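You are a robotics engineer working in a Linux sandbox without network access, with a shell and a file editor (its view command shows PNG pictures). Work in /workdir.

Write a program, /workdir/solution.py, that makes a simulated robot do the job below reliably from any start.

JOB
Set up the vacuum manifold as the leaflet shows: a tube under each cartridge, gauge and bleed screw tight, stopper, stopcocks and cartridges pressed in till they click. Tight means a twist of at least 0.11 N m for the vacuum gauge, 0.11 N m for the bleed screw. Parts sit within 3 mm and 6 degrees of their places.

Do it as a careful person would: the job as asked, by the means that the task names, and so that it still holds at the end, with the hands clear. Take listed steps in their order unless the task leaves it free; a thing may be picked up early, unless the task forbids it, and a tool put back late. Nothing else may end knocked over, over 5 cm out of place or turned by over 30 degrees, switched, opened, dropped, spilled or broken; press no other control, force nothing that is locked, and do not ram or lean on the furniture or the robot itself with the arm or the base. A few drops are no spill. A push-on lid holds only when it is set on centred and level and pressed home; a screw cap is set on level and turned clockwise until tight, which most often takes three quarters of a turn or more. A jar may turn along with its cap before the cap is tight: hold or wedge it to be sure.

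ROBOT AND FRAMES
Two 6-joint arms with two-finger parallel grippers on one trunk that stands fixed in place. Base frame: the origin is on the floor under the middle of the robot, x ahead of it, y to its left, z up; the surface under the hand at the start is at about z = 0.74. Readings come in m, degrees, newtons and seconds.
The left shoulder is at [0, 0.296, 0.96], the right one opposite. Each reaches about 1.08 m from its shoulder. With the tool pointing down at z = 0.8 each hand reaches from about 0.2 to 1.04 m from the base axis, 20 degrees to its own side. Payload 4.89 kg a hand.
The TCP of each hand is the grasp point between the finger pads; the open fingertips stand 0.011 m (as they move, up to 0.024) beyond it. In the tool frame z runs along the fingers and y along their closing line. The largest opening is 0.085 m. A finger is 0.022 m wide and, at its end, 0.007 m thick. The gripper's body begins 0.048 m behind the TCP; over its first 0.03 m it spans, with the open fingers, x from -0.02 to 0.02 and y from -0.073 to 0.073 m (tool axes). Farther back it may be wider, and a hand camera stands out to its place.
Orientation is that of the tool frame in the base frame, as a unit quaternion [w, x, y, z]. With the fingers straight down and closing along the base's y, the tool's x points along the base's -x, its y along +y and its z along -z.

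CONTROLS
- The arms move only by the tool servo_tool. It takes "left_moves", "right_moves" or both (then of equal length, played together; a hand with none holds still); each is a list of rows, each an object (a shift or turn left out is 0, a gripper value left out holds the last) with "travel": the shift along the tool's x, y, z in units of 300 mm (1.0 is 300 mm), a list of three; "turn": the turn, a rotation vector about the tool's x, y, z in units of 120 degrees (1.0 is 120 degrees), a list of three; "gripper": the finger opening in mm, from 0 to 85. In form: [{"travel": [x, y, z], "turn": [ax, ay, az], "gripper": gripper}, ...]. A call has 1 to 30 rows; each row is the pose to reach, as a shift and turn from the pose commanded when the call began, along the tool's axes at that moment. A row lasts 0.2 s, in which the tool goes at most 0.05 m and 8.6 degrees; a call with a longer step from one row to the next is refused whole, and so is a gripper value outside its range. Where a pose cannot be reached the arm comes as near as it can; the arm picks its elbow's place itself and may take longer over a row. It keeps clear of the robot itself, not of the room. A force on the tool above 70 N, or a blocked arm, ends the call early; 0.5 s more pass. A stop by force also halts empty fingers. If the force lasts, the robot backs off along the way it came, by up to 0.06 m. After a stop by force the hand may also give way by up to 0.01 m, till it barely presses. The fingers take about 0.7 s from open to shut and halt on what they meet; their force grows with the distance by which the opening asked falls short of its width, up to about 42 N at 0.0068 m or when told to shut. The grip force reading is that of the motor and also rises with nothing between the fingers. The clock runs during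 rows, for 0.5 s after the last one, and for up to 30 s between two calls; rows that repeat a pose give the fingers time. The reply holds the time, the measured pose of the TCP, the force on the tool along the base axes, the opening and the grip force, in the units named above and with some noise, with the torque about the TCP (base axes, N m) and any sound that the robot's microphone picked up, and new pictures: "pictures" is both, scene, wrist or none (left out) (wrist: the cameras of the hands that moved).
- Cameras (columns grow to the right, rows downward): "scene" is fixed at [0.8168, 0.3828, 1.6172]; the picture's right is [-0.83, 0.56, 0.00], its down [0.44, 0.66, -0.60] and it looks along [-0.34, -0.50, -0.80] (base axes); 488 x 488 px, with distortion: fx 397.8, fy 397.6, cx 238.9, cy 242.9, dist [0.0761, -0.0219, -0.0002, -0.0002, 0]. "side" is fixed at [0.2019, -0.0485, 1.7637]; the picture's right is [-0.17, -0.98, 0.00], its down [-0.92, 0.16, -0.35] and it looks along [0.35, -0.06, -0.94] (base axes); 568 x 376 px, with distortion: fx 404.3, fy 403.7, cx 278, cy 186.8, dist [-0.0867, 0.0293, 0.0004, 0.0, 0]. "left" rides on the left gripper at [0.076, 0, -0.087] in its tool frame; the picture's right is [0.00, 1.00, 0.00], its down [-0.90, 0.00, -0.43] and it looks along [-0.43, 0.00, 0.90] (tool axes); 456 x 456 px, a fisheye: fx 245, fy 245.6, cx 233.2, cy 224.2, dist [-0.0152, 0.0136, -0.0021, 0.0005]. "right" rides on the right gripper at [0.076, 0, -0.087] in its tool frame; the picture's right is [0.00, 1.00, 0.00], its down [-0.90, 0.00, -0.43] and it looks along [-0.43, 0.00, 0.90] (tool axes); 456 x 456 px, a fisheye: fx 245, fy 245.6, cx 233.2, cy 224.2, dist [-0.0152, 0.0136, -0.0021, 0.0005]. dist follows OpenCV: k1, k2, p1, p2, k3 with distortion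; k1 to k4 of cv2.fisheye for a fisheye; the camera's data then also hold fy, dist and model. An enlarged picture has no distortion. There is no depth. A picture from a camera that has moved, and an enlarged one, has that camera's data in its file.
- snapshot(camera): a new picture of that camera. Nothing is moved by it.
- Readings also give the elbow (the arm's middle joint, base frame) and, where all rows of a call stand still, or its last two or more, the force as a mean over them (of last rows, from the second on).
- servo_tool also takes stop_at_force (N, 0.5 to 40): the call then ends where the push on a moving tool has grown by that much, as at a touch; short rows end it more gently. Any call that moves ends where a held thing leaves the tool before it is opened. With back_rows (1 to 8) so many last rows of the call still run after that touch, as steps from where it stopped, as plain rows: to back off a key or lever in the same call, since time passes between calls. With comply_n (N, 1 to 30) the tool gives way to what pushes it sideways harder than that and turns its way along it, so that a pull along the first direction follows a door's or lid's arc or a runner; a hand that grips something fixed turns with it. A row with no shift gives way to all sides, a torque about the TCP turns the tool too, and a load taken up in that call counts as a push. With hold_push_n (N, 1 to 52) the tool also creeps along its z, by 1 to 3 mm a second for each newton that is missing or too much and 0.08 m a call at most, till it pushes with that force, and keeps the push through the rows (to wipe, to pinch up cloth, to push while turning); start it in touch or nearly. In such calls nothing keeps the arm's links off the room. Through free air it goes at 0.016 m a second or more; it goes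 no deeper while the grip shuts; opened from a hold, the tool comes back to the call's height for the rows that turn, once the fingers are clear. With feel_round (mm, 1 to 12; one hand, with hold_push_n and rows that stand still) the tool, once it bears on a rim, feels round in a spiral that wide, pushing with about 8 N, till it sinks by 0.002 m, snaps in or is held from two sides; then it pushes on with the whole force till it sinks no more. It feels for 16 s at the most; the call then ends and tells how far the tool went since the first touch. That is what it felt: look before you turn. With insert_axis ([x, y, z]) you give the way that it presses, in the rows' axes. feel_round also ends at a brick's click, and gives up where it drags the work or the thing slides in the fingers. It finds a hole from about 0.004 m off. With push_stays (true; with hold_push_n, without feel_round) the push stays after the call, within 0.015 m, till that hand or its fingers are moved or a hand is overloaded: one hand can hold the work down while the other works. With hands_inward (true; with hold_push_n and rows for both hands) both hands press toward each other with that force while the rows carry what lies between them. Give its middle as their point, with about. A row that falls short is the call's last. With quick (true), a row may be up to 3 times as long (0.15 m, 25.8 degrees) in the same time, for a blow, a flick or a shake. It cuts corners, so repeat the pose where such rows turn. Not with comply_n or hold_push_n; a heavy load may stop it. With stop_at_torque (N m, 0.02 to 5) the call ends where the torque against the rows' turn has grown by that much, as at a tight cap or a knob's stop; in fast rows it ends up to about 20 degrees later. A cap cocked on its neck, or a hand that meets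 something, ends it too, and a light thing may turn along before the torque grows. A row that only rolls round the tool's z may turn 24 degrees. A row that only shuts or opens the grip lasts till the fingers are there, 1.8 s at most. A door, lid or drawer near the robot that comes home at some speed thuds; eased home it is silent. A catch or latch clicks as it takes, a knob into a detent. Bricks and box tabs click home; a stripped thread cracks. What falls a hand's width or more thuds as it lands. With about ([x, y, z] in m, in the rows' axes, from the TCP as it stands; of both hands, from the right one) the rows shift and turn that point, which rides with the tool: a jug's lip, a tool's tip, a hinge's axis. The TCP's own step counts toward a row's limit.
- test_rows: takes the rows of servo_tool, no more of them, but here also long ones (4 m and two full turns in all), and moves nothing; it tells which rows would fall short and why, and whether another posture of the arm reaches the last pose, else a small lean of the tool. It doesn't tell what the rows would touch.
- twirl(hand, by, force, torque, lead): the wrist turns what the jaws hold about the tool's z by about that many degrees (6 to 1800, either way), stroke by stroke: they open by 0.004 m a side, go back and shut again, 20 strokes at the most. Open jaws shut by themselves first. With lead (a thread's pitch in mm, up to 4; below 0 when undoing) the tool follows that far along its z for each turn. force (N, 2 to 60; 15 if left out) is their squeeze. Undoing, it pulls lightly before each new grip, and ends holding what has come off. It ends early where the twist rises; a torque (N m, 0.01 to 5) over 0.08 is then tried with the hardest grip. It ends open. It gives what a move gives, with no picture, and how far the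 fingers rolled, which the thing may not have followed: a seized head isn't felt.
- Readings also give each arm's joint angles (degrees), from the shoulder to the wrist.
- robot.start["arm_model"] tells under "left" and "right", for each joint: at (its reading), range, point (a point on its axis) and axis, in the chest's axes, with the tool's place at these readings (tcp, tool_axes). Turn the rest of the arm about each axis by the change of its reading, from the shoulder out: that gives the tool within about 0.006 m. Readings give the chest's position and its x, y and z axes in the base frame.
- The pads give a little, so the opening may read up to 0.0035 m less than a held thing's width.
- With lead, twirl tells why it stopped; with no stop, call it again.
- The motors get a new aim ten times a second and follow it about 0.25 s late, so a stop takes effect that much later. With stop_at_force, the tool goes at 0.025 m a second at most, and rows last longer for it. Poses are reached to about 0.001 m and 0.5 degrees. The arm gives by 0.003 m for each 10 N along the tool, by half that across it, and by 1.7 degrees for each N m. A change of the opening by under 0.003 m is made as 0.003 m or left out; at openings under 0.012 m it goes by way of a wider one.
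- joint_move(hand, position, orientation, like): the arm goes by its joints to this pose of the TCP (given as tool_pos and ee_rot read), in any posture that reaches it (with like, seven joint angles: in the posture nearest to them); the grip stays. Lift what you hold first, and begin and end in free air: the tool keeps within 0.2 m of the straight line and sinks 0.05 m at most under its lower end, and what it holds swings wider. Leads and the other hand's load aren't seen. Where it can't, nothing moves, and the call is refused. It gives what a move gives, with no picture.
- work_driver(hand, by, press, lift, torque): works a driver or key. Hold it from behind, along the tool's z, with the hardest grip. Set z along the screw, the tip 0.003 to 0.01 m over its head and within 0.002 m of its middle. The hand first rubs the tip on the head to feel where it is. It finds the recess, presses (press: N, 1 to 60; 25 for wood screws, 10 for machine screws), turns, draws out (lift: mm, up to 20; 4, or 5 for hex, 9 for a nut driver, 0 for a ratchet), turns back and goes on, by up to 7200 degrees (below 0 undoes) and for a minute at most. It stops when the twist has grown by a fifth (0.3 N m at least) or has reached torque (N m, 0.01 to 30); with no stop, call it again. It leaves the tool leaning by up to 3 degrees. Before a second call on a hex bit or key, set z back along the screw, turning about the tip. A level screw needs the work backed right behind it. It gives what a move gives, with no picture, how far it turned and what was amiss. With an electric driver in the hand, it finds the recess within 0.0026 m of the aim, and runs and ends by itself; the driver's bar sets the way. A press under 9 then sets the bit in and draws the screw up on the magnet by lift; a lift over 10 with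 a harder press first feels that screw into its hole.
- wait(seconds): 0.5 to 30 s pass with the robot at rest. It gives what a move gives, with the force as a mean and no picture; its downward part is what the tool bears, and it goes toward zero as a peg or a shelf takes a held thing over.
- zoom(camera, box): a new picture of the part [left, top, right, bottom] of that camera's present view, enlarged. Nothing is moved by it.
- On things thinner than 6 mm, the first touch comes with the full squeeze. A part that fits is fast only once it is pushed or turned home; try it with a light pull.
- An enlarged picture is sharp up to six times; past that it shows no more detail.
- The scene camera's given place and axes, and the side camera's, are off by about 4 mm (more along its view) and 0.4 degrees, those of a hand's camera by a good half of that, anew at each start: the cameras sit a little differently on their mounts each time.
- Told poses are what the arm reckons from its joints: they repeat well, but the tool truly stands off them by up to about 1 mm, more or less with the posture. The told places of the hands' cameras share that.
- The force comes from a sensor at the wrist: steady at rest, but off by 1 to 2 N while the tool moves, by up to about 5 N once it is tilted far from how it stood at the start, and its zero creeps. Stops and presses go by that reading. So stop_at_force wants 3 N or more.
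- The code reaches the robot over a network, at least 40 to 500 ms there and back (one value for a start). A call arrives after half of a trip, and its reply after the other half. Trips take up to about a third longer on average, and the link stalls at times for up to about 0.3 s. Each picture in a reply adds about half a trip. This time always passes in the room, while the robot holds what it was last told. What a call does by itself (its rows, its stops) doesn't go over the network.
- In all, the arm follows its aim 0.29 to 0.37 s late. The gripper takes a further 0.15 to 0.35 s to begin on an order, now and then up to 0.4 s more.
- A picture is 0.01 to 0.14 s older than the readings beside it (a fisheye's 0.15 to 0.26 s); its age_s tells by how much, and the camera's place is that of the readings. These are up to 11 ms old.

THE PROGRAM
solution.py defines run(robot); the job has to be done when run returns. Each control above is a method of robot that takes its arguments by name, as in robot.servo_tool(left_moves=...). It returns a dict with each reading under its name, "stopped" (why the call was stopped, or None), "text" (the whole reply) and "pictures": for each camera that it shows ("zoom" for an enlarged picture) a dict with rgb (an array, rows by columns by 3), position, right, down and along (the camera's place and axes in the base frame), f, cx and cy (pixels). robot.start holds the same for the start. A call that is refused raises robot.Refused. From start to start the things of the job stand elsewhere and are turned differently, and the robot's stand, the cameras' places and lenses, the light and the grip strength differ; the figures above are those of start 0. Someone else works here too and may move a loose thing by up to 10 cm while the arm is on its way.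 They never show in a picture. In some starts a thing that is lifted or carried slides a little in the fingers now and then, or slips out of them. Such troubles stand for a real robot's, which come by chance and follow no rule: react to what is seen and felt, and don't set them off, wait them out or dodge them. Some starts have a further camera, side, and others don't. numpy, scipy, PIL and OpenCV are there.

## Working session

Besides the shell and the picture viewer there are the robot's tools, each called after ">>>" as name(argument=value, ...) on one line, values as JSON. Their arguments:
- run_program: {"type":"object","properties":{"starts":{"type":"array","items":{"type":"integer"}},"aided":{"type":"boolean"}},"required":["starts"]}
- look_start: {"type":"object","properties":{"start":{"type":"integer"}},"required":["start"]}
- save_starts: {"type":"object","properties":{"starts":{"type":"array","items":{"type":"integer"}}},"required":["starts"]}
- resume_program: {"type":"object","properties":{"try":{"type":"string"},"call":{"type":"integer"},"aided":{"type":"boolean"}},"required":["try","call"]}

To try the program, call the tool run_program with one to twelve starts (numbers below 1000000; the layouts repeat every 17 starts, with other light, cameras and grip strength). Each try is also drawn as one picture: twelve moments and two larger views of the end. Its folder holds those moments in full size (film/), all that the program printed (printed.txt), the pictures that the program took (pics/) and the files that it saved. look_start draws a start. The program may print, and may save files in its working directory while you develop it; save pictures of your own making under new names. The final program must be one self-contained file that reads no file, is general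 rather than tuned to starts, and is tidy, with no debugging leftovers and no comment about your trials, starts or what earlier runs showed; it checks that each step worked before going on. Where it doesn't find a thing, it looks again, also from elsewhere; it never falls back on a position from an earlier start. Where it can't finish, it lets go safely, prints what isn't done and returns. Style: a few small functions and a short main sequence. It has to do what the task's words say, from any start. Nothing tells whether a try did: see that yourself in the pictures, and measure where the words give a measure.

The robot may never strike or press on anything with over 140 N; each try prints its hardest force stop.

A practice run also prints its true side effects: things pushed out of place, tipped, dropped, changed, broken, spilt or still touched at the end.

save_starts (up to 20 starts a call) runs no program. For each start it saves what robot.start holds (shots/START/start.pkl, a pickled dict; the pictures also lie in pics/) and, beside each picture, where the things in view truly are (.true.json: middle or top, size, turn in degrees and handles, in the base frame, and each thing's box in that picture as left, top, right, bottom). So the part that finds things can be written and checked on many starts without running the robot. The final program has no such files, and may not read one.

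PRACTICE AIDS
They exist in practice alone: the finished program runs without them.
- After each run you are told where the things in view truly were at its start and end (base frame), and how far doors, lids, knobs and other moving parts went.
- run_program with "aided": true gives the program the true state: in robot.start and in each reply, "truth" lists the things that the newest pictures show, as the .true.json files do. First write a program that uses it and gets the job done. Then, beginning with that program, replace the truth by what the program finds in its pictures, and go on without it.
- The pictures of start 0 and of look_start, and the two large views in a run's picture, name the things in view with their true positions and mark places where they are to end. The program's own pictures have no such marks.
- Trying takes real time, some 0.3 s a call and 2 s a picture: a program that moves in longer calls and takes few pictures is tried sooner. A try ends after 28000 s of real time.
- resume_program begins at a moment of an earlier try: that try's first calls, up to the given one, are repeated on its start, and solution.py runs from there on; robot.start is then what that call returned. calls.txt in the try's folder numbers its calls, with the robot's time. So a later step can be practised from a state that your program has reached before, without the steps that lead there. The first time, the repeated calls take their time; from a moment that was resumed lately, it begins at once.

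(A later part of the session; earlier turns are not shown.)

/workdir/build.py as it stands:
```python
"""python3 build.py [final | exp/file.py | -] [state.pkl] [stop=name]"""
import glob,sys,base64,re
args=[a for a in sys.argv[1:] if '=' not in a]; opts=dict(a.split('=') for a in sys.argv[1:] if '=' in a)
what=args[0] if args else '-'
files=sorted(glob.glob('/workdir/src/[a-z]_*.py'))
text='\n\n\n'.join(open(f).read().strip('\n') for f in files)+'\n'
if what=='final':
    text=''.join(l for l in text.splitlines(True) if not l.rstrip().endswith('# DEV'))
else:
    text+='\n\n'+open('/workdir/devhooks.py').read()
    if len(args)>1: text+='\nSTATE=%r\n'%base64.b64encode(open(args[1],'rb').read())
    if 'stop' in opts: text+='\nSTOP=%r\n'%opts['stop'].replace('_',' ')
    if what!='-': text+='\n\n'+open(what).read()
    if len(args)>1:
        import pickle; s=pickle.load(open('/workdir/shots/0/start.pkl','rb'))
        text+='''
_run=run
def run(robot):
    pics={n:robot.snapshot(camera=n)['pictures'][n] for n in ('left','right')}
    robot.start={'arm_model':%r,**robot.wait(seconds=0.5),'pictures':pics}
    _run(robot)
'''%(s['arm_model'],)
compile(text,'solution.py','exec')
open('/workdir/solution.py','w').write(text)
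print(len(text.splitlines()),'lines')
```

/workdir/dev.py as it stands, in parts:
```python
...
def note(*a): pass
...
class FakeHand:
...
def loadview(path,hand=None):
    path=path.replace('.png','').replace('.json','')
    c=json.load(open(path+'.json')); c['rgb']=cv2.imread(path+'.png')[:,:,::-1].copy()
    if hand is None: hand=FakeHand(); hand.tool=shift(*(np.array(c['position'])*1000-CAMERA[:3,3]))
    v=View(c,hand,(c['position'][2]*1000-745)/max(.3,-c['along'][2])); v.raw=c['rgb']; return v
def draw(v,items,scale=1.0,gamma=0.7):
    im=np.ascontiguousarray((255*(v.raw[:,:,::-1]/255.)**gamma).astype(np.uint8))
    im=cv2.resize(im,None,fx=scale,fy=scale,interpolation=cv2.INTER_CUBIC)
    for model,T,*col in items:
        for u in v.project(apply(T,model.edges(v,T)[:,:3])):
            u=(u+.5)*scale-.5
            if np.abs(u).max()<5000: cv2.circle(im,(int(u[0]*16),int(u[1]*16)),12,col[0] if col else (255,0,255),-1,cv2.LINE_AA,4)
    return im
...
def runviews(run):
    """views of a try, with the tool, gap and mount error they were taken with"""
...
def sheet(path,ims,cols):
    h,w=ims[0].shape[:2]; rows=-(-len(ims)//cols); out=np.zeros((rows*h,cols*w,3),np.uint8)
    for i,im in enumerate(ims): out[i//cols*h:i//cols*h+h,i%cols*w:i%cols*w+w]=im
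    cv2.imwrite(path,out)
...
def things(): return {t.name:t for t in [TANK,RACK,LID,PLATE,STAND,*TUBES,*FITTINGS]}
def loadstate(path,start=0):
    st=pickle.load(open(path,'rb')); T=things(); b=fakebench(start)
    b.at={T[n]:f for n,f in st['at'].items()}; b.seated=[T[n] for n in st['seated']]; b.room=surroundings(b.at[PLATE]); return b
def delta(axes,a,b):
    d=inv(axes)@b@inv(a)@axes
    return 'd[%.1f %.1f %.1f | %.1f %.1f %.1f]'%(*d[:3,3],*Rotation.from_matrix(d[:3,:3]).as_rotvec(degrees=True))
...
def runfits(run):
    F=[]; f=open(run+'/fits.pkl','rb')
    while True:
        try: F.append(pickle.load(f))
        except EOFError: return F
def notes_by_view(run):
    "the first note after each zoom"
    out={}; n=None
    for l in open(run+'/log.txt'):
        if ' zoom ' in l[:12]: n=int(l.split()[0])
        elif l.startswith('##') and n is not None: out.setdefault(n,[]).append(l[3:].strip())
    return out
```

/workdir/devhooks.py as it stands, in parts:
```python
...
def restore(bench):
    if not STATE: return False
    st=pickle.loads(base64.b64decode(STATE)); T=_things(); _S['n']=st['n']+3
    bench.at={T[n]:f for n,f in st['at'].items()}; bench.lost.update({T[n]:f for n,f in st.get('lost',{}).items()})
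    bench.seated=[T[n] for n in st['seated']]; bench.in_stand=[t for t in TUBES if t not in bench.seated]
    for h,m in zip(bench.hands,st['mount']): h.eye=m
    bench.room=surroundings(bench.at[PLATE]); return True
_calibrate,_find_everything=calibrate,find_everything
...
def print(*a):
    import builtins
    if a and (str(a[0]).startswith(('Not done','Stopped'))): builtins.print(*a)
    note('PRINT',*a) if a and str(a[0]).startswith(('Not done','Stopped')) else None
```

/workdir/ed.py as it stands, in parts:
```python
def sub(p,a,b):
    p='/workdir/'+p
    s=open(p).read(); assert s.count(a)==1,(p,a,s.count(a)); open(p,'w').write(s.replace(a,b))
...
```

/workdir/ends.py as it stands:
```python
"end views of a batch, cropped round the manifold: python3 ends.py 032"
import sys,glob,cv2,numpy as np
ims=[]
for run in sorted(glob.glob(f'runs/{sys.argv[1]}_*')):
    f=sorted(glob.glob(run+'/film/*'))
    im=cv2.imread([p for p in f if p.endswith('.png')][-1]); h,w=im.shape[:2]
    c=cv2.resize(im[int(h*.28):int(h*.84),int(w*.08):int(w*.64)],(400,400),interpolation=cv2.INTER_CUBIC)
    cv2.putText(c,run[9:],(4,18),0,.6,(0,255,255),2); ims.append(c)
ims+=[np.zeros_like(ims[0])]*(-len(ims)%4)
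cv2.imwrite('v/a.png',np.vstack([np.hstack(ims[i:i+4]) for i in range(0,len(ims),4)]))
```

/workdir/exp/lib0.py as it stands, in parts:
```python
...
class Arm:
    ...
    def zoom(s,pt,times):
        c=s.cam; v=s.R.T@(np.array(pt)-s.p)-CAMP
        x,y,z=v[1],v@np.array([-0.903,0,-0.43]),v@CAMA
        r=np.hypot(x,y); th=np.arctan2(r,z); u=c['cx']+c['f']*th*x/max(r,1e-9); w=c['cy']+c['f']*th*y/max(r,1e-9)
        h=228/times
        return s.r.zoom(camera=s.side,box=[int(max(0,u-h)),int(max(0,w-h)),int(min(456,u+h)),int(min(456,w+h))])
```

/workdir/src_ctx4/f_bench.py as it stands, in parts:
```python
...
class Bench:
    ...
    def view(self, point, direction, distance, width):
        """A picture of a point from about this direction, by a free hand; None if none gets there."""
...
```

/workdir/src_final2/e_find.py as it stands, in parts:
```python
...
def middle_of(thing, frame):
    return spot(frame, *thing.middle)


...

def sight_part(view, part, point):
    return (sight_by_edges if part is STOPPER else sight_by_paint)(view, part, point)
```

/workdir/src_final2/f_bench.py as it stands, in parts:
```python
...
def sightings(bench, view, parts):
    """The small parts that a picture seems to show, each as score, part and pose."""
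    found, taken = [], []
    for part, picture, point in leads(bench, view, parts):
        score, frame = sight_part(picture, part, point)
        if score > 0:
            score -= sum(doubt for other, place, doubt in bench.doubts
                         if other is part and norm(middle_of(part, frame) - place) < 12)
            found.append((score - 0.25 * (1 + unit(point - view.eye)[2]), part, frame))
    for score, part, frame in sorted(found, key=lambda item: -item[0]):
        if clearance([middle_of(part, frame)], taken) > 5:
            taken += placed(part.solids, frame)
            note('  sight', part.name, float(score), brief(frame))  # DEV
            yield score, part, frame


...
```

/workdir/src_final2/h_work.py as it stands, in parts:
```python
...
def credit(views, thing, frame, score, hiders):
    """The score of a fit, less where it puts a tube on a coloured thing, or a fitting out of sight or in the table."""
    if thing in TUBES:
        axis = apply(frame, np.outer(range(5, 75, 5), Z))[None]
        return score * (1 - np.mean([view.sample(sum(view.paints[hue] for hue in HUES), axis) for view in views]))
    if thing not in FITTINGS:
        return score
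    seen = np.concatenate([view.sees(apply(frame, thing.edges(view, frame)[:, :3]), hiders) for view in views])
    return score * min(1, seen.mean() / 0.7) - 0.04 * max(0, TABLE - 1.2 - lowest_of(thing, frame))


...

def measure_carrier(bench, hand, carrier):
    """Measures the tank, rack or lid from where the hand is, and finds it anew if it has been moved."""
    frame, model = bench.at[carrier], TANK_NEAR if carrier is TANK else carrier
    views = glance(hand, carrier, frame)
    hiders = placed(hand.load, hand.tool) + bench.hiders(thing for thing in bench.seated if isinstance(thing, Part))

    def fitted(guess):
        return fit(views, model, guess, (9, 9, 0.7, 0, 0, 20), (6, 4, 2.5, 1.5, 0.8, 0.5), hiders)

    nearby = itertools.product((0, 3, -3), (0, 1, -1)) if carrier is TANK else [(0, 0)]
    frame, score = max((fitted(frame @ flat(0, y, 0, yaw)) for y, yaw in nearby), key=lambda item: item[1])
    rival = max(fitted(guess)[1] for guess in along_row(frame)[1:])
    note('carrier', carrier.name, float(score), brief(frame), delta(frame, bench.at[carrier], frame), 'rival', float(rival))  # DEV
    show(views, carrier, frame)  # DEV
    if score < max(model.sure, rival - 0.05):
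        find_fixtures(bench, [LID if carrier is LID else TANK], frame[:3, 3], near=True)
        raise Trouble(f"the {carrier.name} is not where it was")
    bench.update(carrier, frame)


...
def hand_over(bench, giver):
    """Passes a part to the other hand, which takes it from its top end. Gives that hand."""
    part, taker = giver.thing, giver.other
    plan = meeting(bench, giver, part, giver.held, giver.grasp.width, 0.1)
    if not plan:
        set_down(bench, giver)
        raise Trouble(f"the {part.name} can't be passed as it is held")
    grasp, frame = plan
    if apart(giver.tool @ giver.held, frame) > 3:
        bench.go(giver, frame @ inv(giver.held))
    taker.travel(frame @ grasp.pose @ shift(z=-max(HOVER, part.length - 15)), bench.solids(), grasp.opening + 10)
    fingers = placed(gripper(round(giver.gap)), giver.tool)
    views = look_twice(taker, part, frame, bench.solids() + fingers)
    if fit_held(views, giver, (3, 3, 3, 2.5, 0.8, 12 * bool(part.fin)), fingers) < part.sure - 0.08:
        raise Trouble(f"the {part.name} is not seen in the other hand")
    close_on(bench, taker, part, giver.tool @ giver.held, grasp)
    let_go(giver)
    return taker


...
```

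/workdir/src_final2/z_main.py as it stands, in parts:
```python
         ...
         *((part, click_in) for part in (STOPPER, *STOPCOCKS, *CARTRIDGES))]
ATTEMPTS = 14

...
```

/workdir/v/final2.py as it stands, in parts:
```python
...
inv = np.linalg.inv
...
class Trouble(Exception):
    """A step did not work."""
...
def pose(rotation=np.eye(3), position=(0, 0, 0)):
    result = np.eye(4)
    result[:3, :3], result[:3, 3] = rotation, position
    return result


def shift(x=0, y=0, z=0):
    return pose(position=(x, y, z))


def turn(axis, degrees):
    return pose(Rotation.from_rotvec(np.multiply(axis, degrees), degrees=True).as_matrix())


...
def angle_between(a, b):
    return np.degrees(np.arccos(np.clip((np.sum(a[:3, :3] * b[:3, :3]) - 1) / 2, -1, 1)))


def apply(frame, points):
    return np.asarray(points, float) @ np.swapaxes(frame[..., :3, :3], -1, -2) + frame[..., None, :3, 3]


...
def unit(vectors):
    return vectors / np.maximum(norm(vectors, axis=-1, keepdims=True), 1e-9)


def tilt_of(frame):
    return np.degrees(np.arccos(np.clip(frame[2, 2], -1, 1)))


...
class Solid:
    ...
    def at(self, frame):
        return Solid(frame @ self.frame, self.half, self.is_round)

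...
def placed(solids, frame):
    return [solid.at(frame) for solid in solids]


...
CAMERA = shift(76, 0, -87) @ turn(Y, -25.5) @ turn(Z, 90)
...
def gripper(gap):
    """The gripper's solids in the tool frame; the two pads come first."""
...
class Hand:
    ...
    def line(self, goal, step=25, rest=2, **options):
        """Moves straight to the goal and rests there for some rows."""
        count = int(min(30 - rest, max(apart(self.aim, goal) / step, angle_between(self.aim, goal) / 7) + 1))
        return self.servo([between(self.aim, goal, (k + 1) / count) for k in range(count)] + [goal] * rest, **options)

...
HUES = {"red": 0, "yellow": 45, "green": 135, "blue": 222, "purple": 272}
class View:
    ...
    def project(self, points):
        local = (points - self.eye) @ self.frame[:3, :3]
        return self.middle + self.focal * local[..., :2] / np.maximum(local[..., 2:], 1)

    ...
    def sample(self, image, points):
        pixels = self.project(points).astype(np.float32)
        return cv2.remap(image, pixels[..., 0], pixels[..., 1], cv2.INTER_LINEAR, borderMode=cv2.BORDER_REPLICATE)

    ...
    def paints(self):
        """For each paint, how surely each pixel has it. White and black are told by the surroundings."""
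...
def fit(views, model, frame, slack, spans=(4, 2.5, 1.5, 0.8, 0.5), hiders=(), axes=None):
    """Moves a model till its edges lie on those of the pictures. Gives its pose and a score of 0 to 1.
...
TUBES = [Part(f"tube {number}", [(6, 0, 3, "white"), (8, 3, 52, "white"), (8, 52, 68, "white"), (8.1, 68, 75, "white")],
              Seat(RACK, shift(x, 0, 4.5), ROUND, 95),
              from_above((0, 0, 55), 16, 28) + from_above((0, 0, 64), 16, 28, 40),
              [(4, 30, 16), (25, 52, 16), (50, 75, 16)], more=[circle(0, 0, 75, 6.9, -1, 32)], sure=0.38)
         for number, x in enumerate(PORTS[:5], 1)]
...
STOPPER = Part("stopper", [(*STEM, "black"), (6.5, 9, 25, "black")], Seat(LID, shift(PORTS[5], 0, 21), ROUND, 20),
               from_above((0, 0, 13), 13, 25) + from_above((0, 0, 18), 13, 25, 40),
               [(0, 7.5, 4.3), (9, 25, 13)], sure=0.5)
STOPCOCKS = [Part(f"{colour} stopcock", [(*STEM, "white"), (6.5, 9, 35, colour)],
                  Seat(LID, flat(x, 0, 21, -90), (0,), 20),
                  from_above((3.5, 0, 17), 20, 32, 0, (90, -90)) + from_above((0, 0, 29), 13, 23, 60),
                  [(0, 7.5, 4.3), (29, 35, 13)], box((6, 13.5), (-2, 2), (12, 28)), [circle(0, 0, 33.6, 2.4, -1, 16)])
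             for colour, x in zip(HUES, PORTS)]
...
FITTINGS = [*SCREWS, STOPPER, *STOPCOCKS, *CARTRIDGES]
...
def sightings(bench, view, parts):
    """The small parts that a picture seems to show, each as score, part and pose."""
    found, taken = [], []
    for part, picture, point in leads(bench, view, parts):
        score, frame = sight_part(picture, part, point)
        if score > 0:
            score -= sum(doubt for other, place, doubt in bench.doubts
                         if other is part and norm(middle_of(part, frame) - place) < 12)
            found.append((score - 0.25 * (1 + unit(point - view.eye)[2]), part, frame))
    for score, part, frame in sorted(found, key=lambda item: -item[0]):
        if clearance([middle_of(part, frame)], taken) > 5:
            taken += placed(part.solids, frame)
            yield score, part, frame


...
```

```bash
cd /workdir && python3 - <<'E'
from ed import *
sub('src/h_work.py','''def measure_carrier(bench, hand, carrier):''','''def check_fin(views, hand, hiders):
    """Checks to which side the fin of a held stopcock points: it was out of sight if the stopcock lay on it."""
    frame = hand.tool @ hand.held
    fits = [fit(views, hand.thing, frame @ turn(Z, spin), (2, 2, 2, 3, 3, 15), hiders=hiders)
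            for spin in range(0, 360, 30)]
    best, score = max(fits, key=lambda item: item[1])
    note('fin', hand.thing.name, float(fits[0][1]), float(score), delta(frame, frame, best))  # DEV
    if score > fits[0][1] + 0.05 and angle_between(best, frame) > 20:
        hand.held = inv(hand.tool) @ best
        raise Trouble(f"the {hand.thing.name} has its fin to another side")


def measure_carrier(bench, hand, carrier):''')
sub('src/h_work.py','''        raise Trouble(f"the {part.name} is not seen in the other hand")
''','''        raise Trouble(f"the {part.name} is not seen in the other hand")
    if part.fin:
        check_fin(views, giver, fingers)
''')
sub('src/z_main.py','ATTEMPTS = 14','ATTEMPTS = 20')
E
cat > t_spin2.py <<'E'
from dev import *
import dev,re,collections,multiprocessing as mp
cv2.setNumThreads(1)
T=things()
def job(run):
    out=[]
    V={v.n:v for v in runviews(run)}; N=notes_by_view(run)
    for r in runfits(run):
        n=r['views'][-1]; line=N.get(n,[''])[0]; thing=T[r['thing']]; views=[V[k] for k in r['views']]
        if not line.startswith('offered') or thing not in STOPCOCKS: continue
        good=r['frame']; h=FakeHand(); h.thing=thing; h.tool,h.gap=views[0].other; hid=placed(gripper(round(h.gap)),h.tool)
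        for sp in (0,70,-70,180):
            h.held=inv(h.tool)@good@turn(Z,sp)
            try: check_fin(views,h,hid); r_='kept'
            except Trouble: r_='right' if angle_between(h.tool@h.held,good)<8 else 'wrong'
            out.append((sp,r_))
    return out
if __name__=='__main__':
    with mp.Pool(2) as p: R=sum(p.map(job,sorted(glob.glob('runs/03[1-3]_start*'))),[])
    print(sorted(collections.Counter(R).items()))
E
time python3 t_spin2.py
cat > exp/recal.py <<'E'
def calibrate(bench):
    restore(bench); bench.at.pop(STOPCOCKS[3],None); bench.lost[STOPCOCKS[3]]=shift(470,-40,750)
    for h in bench.hands: h.eye=CAMERA[:3,3]
    _calibrate(bench)
E
python3 build.py exp/recal.py runs/032_start39/state_blue_stopcock.pkl stop=purple_stopcock
```

```text
2046 linesmultiprocessing.pool.RemoteTraceback: 
"""
Traceback (most recent call last):
  File "/workdir/t_spin2.py", line 8, in job
    for r in runfits(run):
             ~~~~~~~^^^^^
  File "/workdir/dev.py", line 63, in runfits
    F=[]; f=open(run+'/fits.pkl','rb')
            ~~~~^^^^^^^^^^^^^^^^^^^^^^
FileNotFoundError: [Errno 2] No such file or directory: 'runs/031_start45/fits.pkl'
"""

The above exception was the direct cause of the following exception:

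Traceback (most recent call last):
  File "/workdir/t_spin2.py", line 19, in <module>
    with mp.Pool(2) as p: R=sum(p.map(job,sorted(glob.glob('runs/03[1-3]_start*'))),[])
                                ~~~~~^^^^^^^^^^^^^^^^^^^^^^^^^^^^^^^^^^^^^^^^^^^^^^
FileNotFoundError: [Errno 2] No such file or directory: 'runs/031_start45/fits.pkl'

real	2m2.967s
user	3m33.990s
sys	0m3.545s
```

>>> resume_program(try="043_start124", call=447)

```text
start 124: the program ran to its end; ended at 1312 s after 58 calls; force stops 0; side effects: none; picture: runs/045_start124/film.png
truly, at the start (base frame, m): manifold tank middle [0.611, -0.04, 0.788], turned -91.0 degrees; collection rack middle [0.819, -0.006, 0.778], turned 42.0 degrees; manifold lid middle [0.423, 0.082, 0.755], turned -82.0 degrees; collection tube middle [0.661, 0.168, 0.781], turned -66.0 degrees; collection tube middle [0.696, 0.183, 0.781], turned -66.0 degrees; collection tube middle [0.731, 0.199, 0.781], turned -66.0 degrees; collection tube middle [0.765, 0.214, 0.781], turned -66.0 degrees; collection tube middle [0.8, 0.23, 0.781], turned -66.0 degrees; red stopcock middle [0.432, -0.158, 0.745], turned -142.0 degrees; red cartridge middle [0.46, -0.233, 0.749], turned 117.0 degrees; yellow stopcock middle [0.699, -0.431, 0.745], turned 32.0 degrees; yellow cartridge middle [0.558, -0.453, 0.749], turned 16.0 degrees; green stopcock middle [0.333, -0.244, 0.745], turned 114.0 degrees; green cartridge middle [0.5, -0.346, 0.749], turned -92.0 degrees; blue stopcock middle [0.476, -0.149, 0.745], turned 163.0 degrees; blue cartridge middle [0.464, -0.414, 0.749], turned -177.0 degrees
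truly, at the end (base frame, m): manifold tank middle [0.611, -0.04, 0.788], turned -91.0 degrees; collection rack middle [0.612, -0.031, 0.787], turned 89.0 degrees; manifold lid middle [0.612, -0.029, 0.846], turned -91.0 degrees; red stopcock middle [0.61, 0.041, 0.87], turned -91.0 degrees; red cartridge middle [0.46, -0.233, 0.749], turned 117.0 degrees; yellow stopcock middle [0.609, 0.013, 0.87], turned -92.0 degrees; yellow cartridge middle [0.558, -0.453, 0.749], turned 16.0 degrees; green stopcock middle [0.609, -0.015, 0.87], turned -91.0 degrees; green cartridge middle [0.5, -0.346, 0.749], turned -92.0 degrees; blue stopcock middle [0.608, -0.043, 0.87], turned -91.0 degrees; blue cartridge middle [0.464, -0.414, 0.749], turned -177.0 degrees; purple stopcock middle [0.744, -0.362, 0.746], turned -175.0 degrees; purple cartridge middle [0.505, -0.136, 0.749], turned -169.0 degrees; port stopper middle [0.61, -0.099, 0.865], turned 162.0 degrees; vacuum gauge middle [0.614, 0.089, 0.866], turned 175.0 degrees; bleed screw middle [0.609, -0.148, 0.864], turned 136.0 degrees
Stopped: dev stop
Not done: purple stopcock, red cartridge, yellow cartridge, green cartridge, blue cartridge, purple cartridge
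```

```bash
cd /workdir && N=1 ./lg 045_start124 "" 40 140; sed -i "s/sorted(glob.glob('runs\/03\[1-3\]_start\*'))/[f[:-9] for f in sorted(glob.glob('runs\/03[1-3]_start*\/fits.pkl'))]/" t_spin2.py; time python3 t_spin2.py 2>&1 | tail -3
```

```text
## mount [ 75.38 0.07 -86.67] 0.76
## mount [ 80.4 -2.31 -92.2 ] 0.79
## ===== blue stopcock call 381 t 1203.20
## plan blue stopcock right pass w 4.30 less 0 room 49.32 (461.8 -19.1 769.7 178.0 175.9)
## measure blue stopcock 0.07 101 (456.9 -18.4 748.9 2.4 85.9) was (456.8 -18.9 748.8 3.0 85.9)
## TROUBLE the blue stopcock is not where it was
## plan blue stopcock right pass w 4.30 less 0 room 70.00 (395.3 28.3 768.4 176.9 174.7)
## measure blue stopcock 0.57 4 (392.6 28.5 751.7 60.4 88.2) was (391.7 28.5 747.0 -12.2 80.3)
## plan blue stopcock right pass w 4.30 less 0 room 70.00 (396.6 28.1 768.8 174.6 178.2)
## offered blue stopcock 0.52 0.52 d[0.4 -3.3 -0.7 | -2.2 -0.0 -3.4] gap 3.80
## fin blue stopcock 0.59 0.73 d[0.2 0.3 0.7 | -0.3 -0.1 -179.8]
## TROUBLE the blue stopcock has its fin to another side
## offered blue stopcock 0.75 0.75 d[-1.7 1.0 -0.0 | 0.8 0.8 -0.5] gap 3.80
## fin blue stopcock 0.76 0.76 d[0.0 0.1 -0.1 | 0.4 -0.1 -0.4]
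## carrier lid 0.87 (611.8 -30.2 830.3 -91.4 0.0) d[0.6 0.1 -0.2 | -0.0 0.0 0.1] rival 0.71
## held blue stopcock 0.70 0.70 d[0.1 -0.0 -0.3 | -0.0 0.1 -0.1] gap 19.90
## touch blue stopcock 1.73
## pressed blue stopcock 18 0.13 True
## seated blue stopcock 0.74 d[-0.1 -0.0 0.3 | 0.2 0.0 0.0]
## ===== purple stopcock call 429 t 1307.90
## PRINT Stopped: dev stop
## PRINT Not done: purple stopcock, red cartridge, yellow cartridge, green cartridge, blue cartridge, purple cartridge
[((-70, 'right'), 149), ((-70, 'wrong'), 3), ((0, 'kept'), 152), ((70, 'right'), 148), ((70, 'wrong'), 4), ((180, 'kept'), 6), ((180, 'right'), 144), ((180, 'wrong'), 2)]
real	2m20.851s
user	4m20.754s
sys	0m8.787s
```

```bash
cd /workdir && python3 build.py final && cp solution.py v/final3.py && rm -rf src_final3 && cp -r src src_final3 && python3 - <<'E'
import glob,cv2,numpy as np
fs=sorted(glob.glob('runs/043_start116/pics/*zoom.png'))
fs=[f for f in fs if 135<=int(f.split('/')[-1][:3])<=330]
print(len(fs))
fs=fs[:72]
ims=[]
for f in fs:
    im=cv2.resize(cv2.imread(f),(150,150),interpolation=cv2.INTER_AREA); cv2.putText(im,f.split('/')[-1][:3],(2,13),0,.45,(0,255,255),1); ims.append(im)
while len(ims)%10: ims.append(np.zeros_like(ims[0]))
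cv2.imwrite('v/b.png',np.vstack([np.hstack(ims[i:i+10]) for i in range(0,len(ims),10)]))
E
python3 ends.py 043
```

```text
1950 lines
66
```

View /workdir/v/a.png

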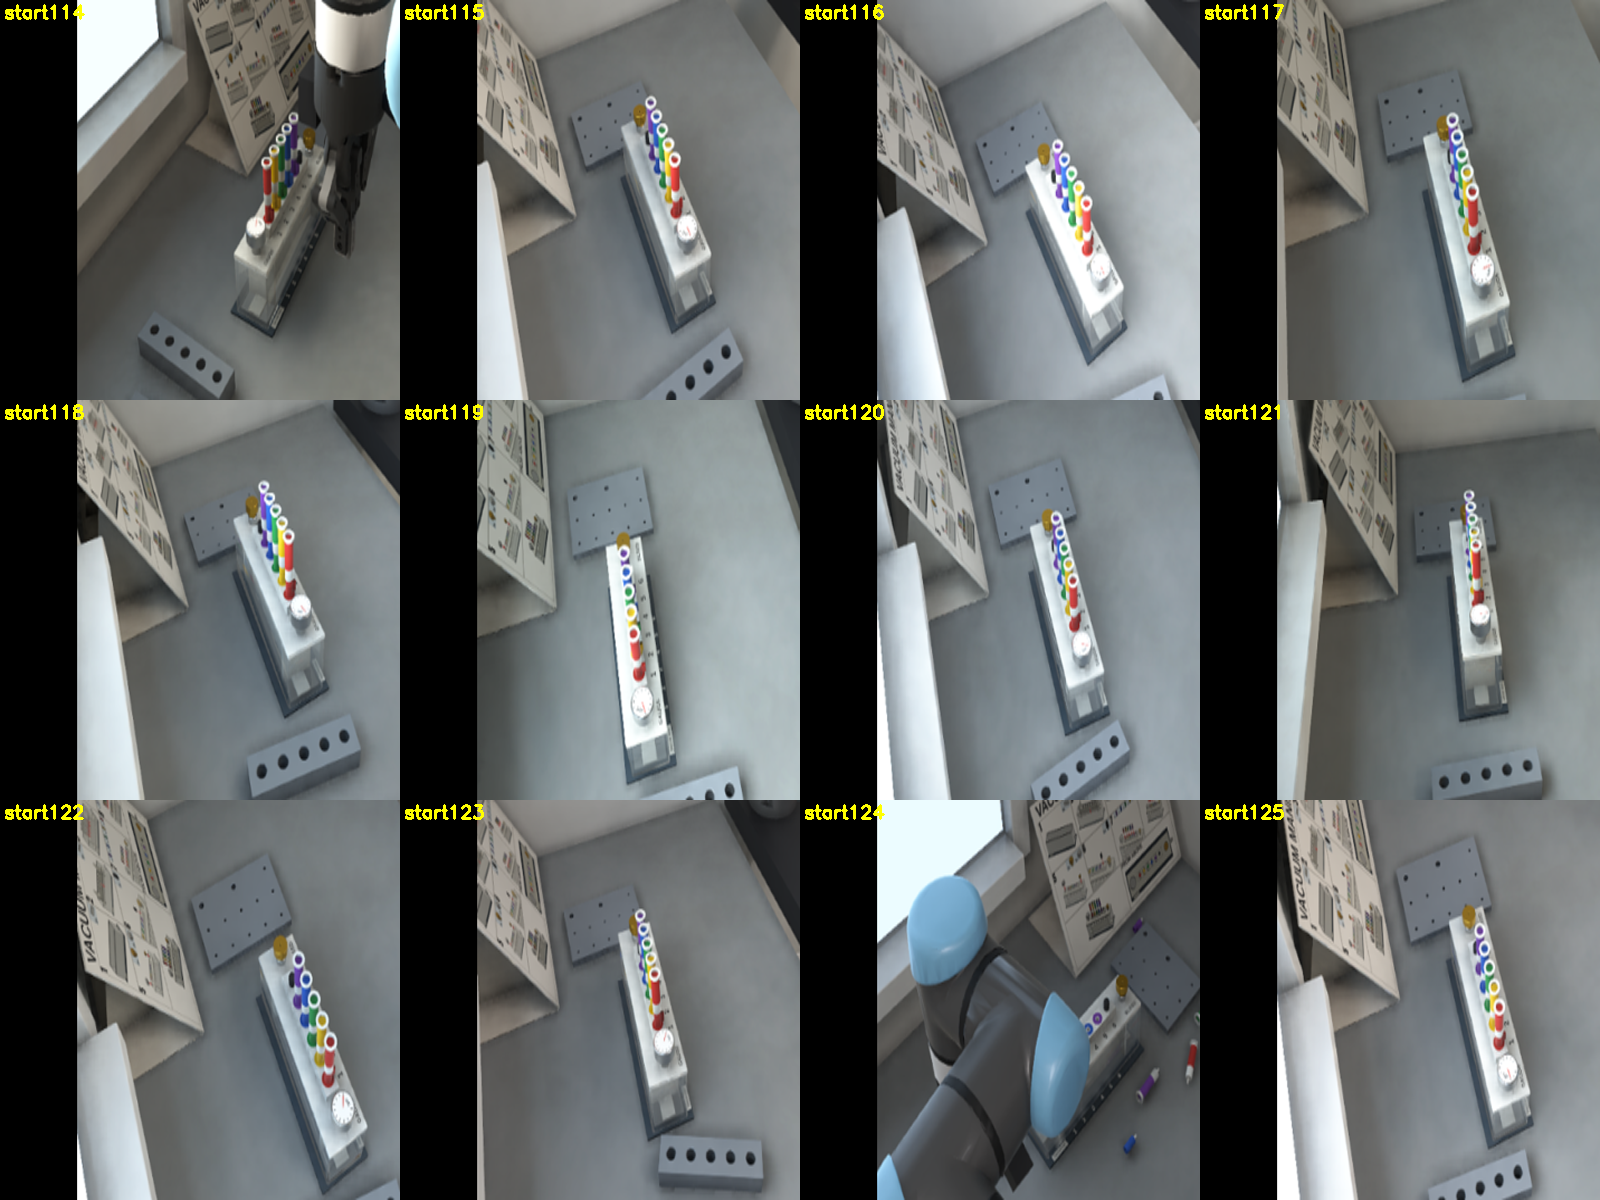

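View /workdir/v/b.png

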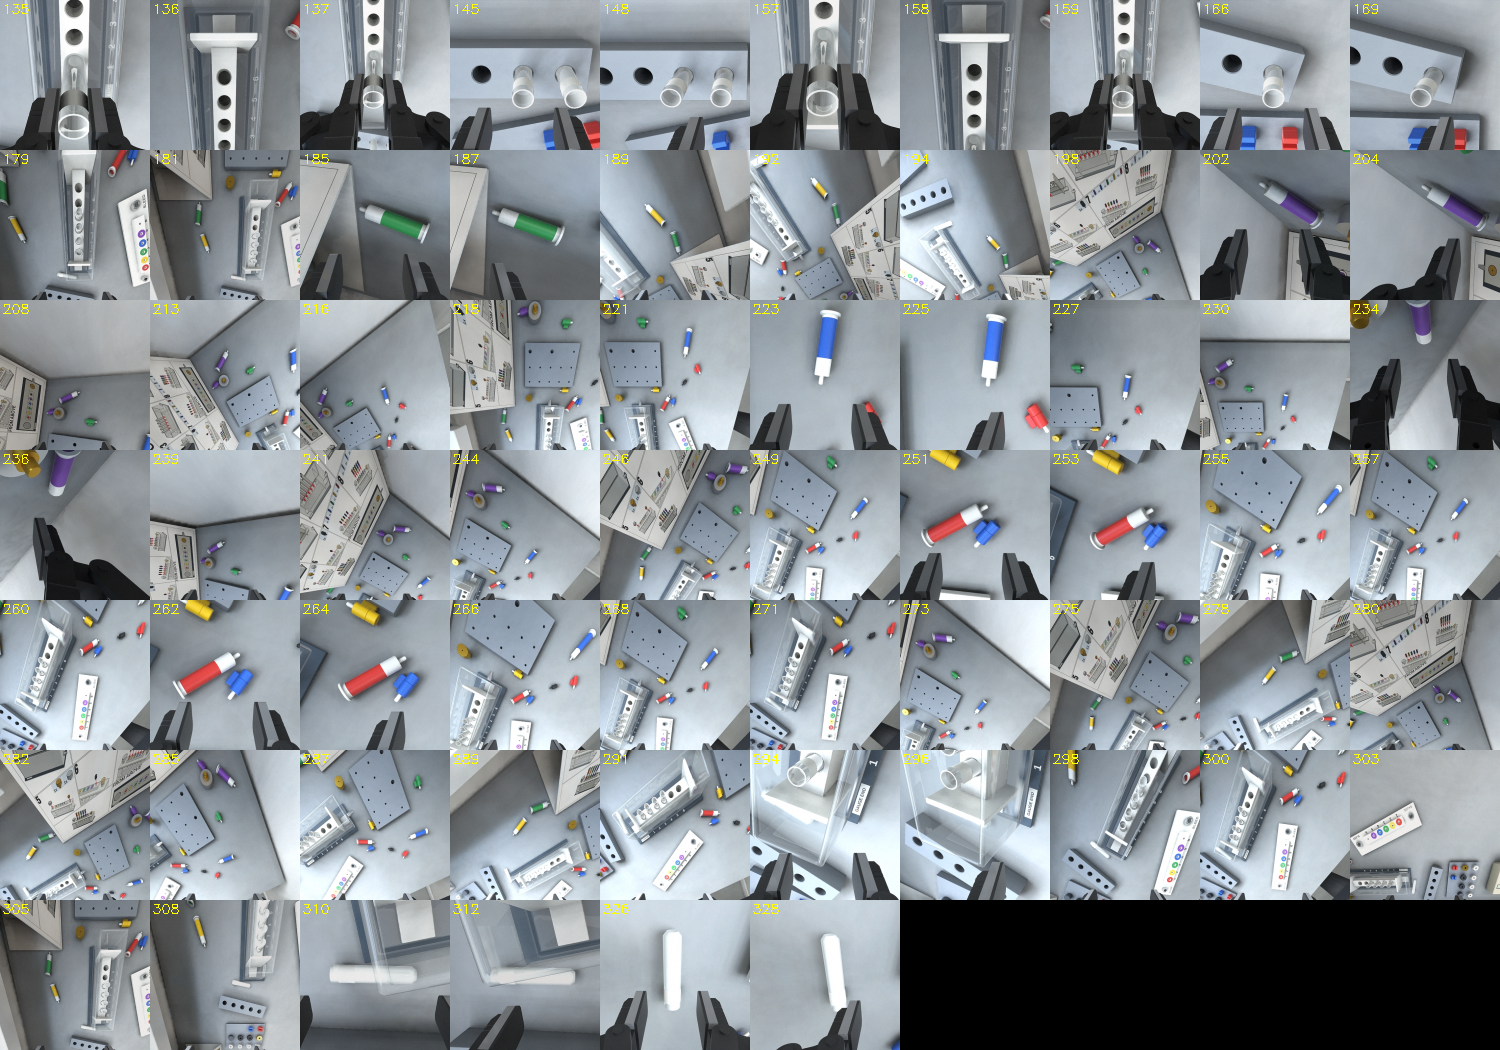

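```bash
cd /workdir && grep -n "def sight_by_paint" -A32 src/e_find.py; cat > t_tube.py <<'E'
from dev import *
b=loadstate('runs/032_start48/state_tube_5.pkl',48); b.at.pop(TUBES[4],None)
parts=[TUBES[4]]+[p for p in FITTINGS if p is not STOPPER]
for n in (179,181,192,194,260,287,298,305,308):
    v=loadview('runs/043_start116/pics/%d_zoom'%n); v.hand_solids=[]
    print(n,[('%.2f'%s,middle_of(p,f).round().tolist()) for s,p,f in sightings(b,v,parts) if p in TUBES and s>.4])
E
python3 t_tube.py
```

```text
147:def sight_by_paint(view, part, point):
148-    """The score and pose of a small part that rests near this point."""
149-    wanted = sorted(set(part.paints) & set(view.paints))
150-    cutout = Cutout(view, point, 0.8 * part.length + 27, 1.25)
151-    maps = cutout.of(np.dstack([view.paints[paint] for paint in wanted]))
152-    guesses = []
153-    for middle, spin, at_rest in poses_at(view, part, point):
154-        shells = [middle + apply(spin, solid.points - part.middle) for solid in part.solids]
155-        order = np.argsort([-norm(shell.mean(0) - view.eye) for shell in shells])
156-        outlines, paints = [cutout.cells(shells[i]) for i in order], [part.paints[i] for i in order]
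157-        template, corner = paint_template(outlines, paints, wanted)
158-        match, middle = cutout.match(maps, template, corner, middle[2])
159-        guesses.append((match + 0.04 * at_rest, middle, spin, at_rest))
160-    return best_guess(view, part, guesses)
161-
162-
163-def sight_by_edges(view, part, point):
164-    """The score and pose of a black part near this point. Its sharp edges tell it from a shadow."""
165-    cutout = Cutout(view, point, 35, 0.36)
166-    grey = np.log(cutout.of(view.rgb) + 25)
167-    fine = cv2.GaussianBlur(grey, (0, 0), 0.7) - cv2.GaussianBlur(grey, (0, 0), 3)
168-    field = ((np.gradient(fine, axis=1) + 1j * np.gradient(fine, axis=0)) ** 2).mean(2)
169-    field *= (cutout.of(view.beside(view.hand_solids)) > 0.99) / (np.abs(field) + 0.006 ** 2)
170-    dark = cutout.of(np.minimum(3 * view.paints["black"], 1) - 2 * sum(view.paints[hue] for hue in HUES))
171-    maps = cv2.GaussianBlur(np.float32(np.dstack([field.real, field.imag, dark])), (0, 0), 1)
172-    guesses = []
173-    for middle, spin, at_rest in poses_at(view, part, point):
174-        if at_rest:
175-            frame = shift(*middle) @ spin @ shift(*-part.middle)
176-            edges = part.edges(view, frame)
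177-            starts, ends = (cutout.cells(apply(frame, edges[:, :3] + step * edges[:, 3:6])) for step in (0, 0.1))
178-            inside, corner = paint_template([cutout.cells(apply(frame, solid.points)) for solid in part.solids],
179-                                            part.paints, ["black"])
179 [('0.59', [768.0, 144.0, 747.0]), ('0.53', [679.0, -108.0, 748.0]), ('0.50', [900.0, 6.0, 768.0]), ('0.42', [886.0, -157.0, 771.0])]
181 [('0.73', [922.0, -123.0, 776.0]), ('0.63', [768.0, 144.0, 748.0]), ('0.57', [1012.0, 234.0, 774.0]), ('0.53', [712.0, -145.0, 748.0]), ('0.46', [697.0, -130.0, 775.0]), ('0.44', [1061.0, -188.0, 748.0])]
192 [('0.57', [902.0, -15.0, 773.0]), ('0.49', [970.0, -156.0, 748.0]), ('0.45', [571.0, -294.0, 773.0])]
194 [('0.57', [867.0, -266.0, 778.0]), ('0.54', [626.0, -66.0, 789.0]), ('0.51', [893.0, 4.0, 777.0]), ('0.50', [766.0, 138.0, 748.0])]
260 [('0.60', [612.0, -172.0, 776.0]), ('0.59', [579.0, -82.0, 761.0]), ('0.58', [710.0, 101.0, 776.0]), ('0.50', [509.0, 1.0, 761.0]), ('0.48', [769.0, -135.0, 769.0])]
287 [('0.71', [612.0, -189.0, 777.0]), ('0.71', [547.0, -342.0, 777.0]), ('0.51', [574.0, -92.0, 762.0]), ('0.47', [907.0, -135.0, 766.0])]
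298 [('0.60', [766.0, 139.0, 747.0]), ('0.49', [583.0, -85.0, 748.0]), ('0.43', [890.0, 12.0, 768.0])]
305 [('0.72', [922.0, -123.0, 776.0]), ('0.64', [768.0, 144.0, 748.0]), ('0.57', [1013.0, 233.0, 774.0]), ('0.54', [712.0, -145.0, 748.0]), ('0.46', [689.0, -137.0, 769.0]), ('0.45', [1060.0, -188.0, 748.0])]
308 [('0.72', [768.0, 144.0, 748.0]), ('0.63', [904.0, 24.0, 775.0]), ('0.44', [601.0, -37.0, 757.0])]
```

```bash
cd /workdir && python3 - <<'E'
from ed import *
sub('src/h_work.py','''        axis = apply(frame, np.outer(range(5, 75, 5), Z))[None]
        return score * (1 - np.mean([view.sample(sum(view.paints[hue] for hue in HUES), axis) for view in views]))
''','''        return score * colourless(views, frame)
''')
sub('src/e_find.py','''def sight_part(view, part, point):
    return (sight_by_edges if part is STOPPER else sight_by_paint)(view, part, point)''','''def sight_part(view, part, point):
    return (sight_by_edges if part is STOPPER else sight_by_paint)(view, part, point)


def colourless(views, frame):
    """The share of a tube at this pose that shows no colour in the pictures, unlike a cartridge."""
    axis = apply(frame, np.outer(range(5, 75, 5), Z))[None]
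    return 1 - np.mean([view.sample(sum(view.paints[hue] for hue in HUES), axis) for view in views])''')
sub('src/f_bench.py','''        if score > 0:
            score -= sum(''','''        if score > 0:
            score *= colourless([picture], frame) if part in TUBES else 1
            score -= sum(''')
E
python3 t_tube.py
```

```text
179 [('0.59', [768.0, 144.0, 747.0]), ('0.53', [679.0, -108.0, 748.0]), ('0.49', [887.0, 11.0, 775.0]), ('0.42', [886.0, -157.0, 771.0])]
181 [('0.73', [922.0, -123.0, 776.0]), ('0.63', [768.0, 144.0, 748.0]), ('0.57', [1012.0, 234.0, 774.0]), ('0.53', [712.0, -145.0, 748.0]), ('0.46', [697.0, -130.0, 775.0]), ('0.44', [1061.0, -188.0, 748.0])]
192 [('0.49', [970.0, -156.0, 748.0]), ('0.45', [571.0, -294.0, 773.0])]
194 [('0.57', [867.0, -266.0, 778.0]), ('0.54', [626.0, -66.0, 789.0]), ('0.51', [893.0, 4.0, 777.0]), ('0.50', [766.0, 138.0, 748.0])]
260 [('0.60', [612.0, -172.0, 776.0]), ('0.59', [579.0, -82.0, 761.0]), ('0.58', [710.0, 101.0, 776.0]), ('0.50', [509.0, 1.0, 761.0]), ('0.48', [769.0, -135.0, 769.0])]
287 [('0.71', [612.0, -189.0, 777.0]), ('0.71', [547.0, -342.0, 777.0]), ('0.51', [574.0, -92.0, 762.0]), ('0.47', [907.0, -135.0, 766.0])]
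298 [('0.60', [766.0, 139.0, 747.0]), ('0.49', [583.0, -85.0, 748.0]), ('0.43', [890.0, 12.0, 768.0])]
305 [('0.72', [922.0, -123.0, 776.0]), ('0.64', [768.0, 144.0, 748.0]), ('0.57', [1013.0, 233.0, 774.0]), ('0.54', [712.0, -145.0, 748.0]), ('0.46', [689.0, -137.0, 769.0]), ('0.45', [1060.0, -188.0, 748.0])]
308 [('0.72', [768.0, 144.0, 748.0]), ('0.63', [904.0, 24.0, 775.0]), ('0.44', [601.0, -37.0, 757.0])]
```

```bash
cd /workdir && sed -n '/^def best_guess/,/^class Cutout/p' src/e_find.py | head -22; cat > t_tube2.py <<'E'
from dev import *
b=loadstate('runs/032_start48/state_tube_5.pkl',48); b.at.pop(TUBES[4],None)
parts=[TUBES[4]]+[p for p in FITTINGS if p is not STOPPER]
ims=[]
for n in (181,260,287):
    v=loadview('runs/043_start116/pics/%d_zoom'%n); v.hand_solids=[]
    for s,p,f in sightings(b,v,parts):
        if p in TUBES and s>.56:
            im=draw(v,[(p,f)],3,1); u=(v.project(middle_of(p,f))*3).astype(int); im=cv2.copyMakeBorder(im,150,150,150,150,0)[u[1]:u[1]+300,u[0]:u[0]+300].copy()
            cv2.putText(im,'%d %.2f t%.0f'%(n,s,tilt_of(f)),(4,18),0,.6,(0,0,255),2); ims.append(im)
sheet('v/a.png',ims,4)
E
python3 t_tube2.py
```

```text
def best_guess(view, part, guesses):
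    """Fits a part from the best few guesses that differ. Gives the best score and pose."""
    guesses.sort(key=lambda guess: -guess[0])
    found = []
    for match, middle, spin, at_rest in guesses:
        if match < max(0.3, guesses[0][0] - 0.15) or len(found) == 5:
            break
        if all(spin[:3, 2] @ other[:3, 2] < 0.9 or part.fin and spin[:3, 0] @ other[:3, 0] < 0.5 or at_rest > rested
               for _, _, other, rested in found):
            frame, score = fit([view], part, shift(*middle) @ spin @ shift(*-part.middle),
                               RESTING if at_rest else LOOSE, (3, 2, 1.2, 0.8), axes=shift(*middle))
            found.append(((match + score + 0.04 * at_rest) / 2, frame, spin, at_rest))
    return max(found, key=lambda item: item[0], default=(0, None))[:2]


def poses_at(view, part, point):
    """Yields a part's attitudes with its middle in line with a point that it rests near."""
    shell = skin(part.solids) - part.middle
    for spin, at_rest in attitudes(part):
        in_hole = STEM[2] * (spin[2, 2] > 0.99 and point[2] > TABLE + 8)
        yield view.on_level(view.project(point), point[2] - in_hole - apply(spin, shell)[:, 2].min())[0], spin, at_rest
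```

View /workdir/v/a.png

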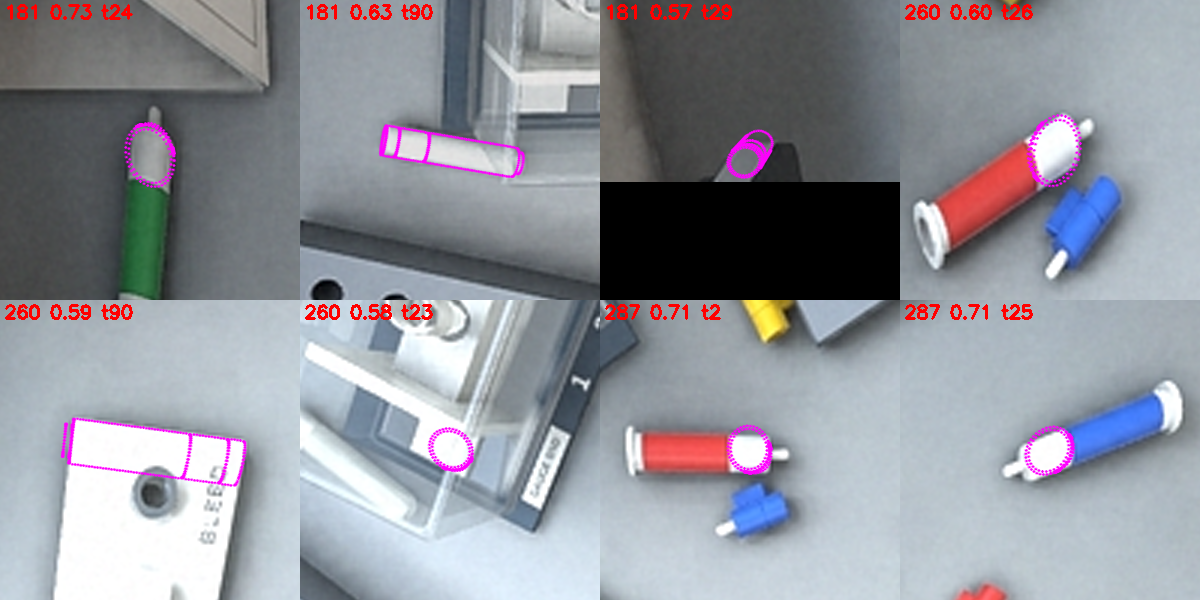

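```bash
cd /workdir && cp src_final3/*.py src/ && python3 - <<'E'
from ed import *
sub('src/f_bench.py','''            found.append((score - 0.25 * (1 + unit(point - view.eye)[2]), part, frame))
''','''            ray = unit(point - view.eye)
            end_on = part in TUBES and abs(frame[:3, 2] @ ray) > 0.9
            found.append((score - 0.25 * (1 + ray[2] + end_on), part, frame))
''')
sub('src/f_bench.py','''    """The small parts that a picture seems to show, each as score, part and pose."""''','''    """The small parts that a picture seems to show, each as score, part and pose.

    What is seen at a slant counts less, as does a tube seen from its end, which any white patch resembles.
    """''')
E
python3 t_tube.py; python3 build.py final && cp solution.py v/final4.py && rm -rf src_final4 && cp -r src src_final4; diff v/final2.py solution.py; awk 'length>120' solution.py | wc -l; grep -c "DEV\|note(\|checkpoint\|open(" solution.py
```

```text
179 [('0.59', [768.0, 144.0, 747.0]), ('0.53', [679.0, -108.0, 748.0])]
181 [('0.63', [768.0, 144.0, 748.0]), ('0.53', [712.0, -145.0, 748.0]), ('0.48', [922.0, -123.0, 776.0]), ('0.44', [1061.0, -188.0, 748.0])]
192 [('0.49', [970.0, -156.0, 748.0])]
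194 [('0.50', [766.0, 138.0, 748.0])]
260 [('0.59', [579.0, -82.0, 761.0]), ('0.50', [509.0, 1.0, 761.0])]
287 [('0.51', [574.0, -92.0, 762.0]), ('0.46', [547.0, -342.0, 777.0])]
298 [('0.60', [766.0, 139.0, 747.0]), ('0.49', [583.0, -85.0, 748.0])]
305 [('0.64', [768.0, 144.0, 748.0]), ('0.54', [712.0, -145.0, 748.0]), ('0.47', [922.0, -123.0, 776.0]), ('0.45', [1060.0, -188.0, 748.0])]
308 [('0.72', [768.0, 144.0, 748.0]), ('0.44', [601.0, -37.0, 757.0])]
1955 lines
1139c1139,1142
<     """The small parts that a picture seems to show, each as score, part and pose."""
---
>     """The small parts that a picture seems to show, each as score, part and pose.
> 
>     What is seen at a slant counts less, as does a tube seen from its end, which any white patch resembles.
>     """
1146c1149,1151
<             found.append((score - 0.25 * (1 + unit(point - view.eye)[2]), part, frame))
---
>             ray = unit(point - view.eye)
>             end_on = part in TUBES and abs(frame[:3, 2] @ ray) > 0.9
>             found.append((score - 0.25 * (1 + ray[2] + end_on), part, frame))
1511a1517,1527
> def check_fin(views, hand, hiders):
>     """Checks to which side the fin of a held stopcock points: it was out of sight if the stopcock lay on it."""
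>     frame = hand.tool @ hand.held
>     fits = [fit(views, hand.thing, frame @ turn(Z, spin), (2, 2, 2, 3, 3, 15), hiders=hiders)
>             for spin in range(0, 360, 30)]
>     best, score = max(fits, key=lambda item: item[1])
>     if score > fits[0][1] + 0.05 and angle_between(best, frame) > 20:
>         hand.held = inv(hand.tool) @ best
>         raise Trouble(f"the {hand.thing.name} has its fin to another side")
> 
> 
1640a1657,1658
>     if part.fin:
>         check_fin(views, giver, fingers)
1893c1911
< ATTEMPTS = 14
---
> ATTEMPTS = 20
0
0
```

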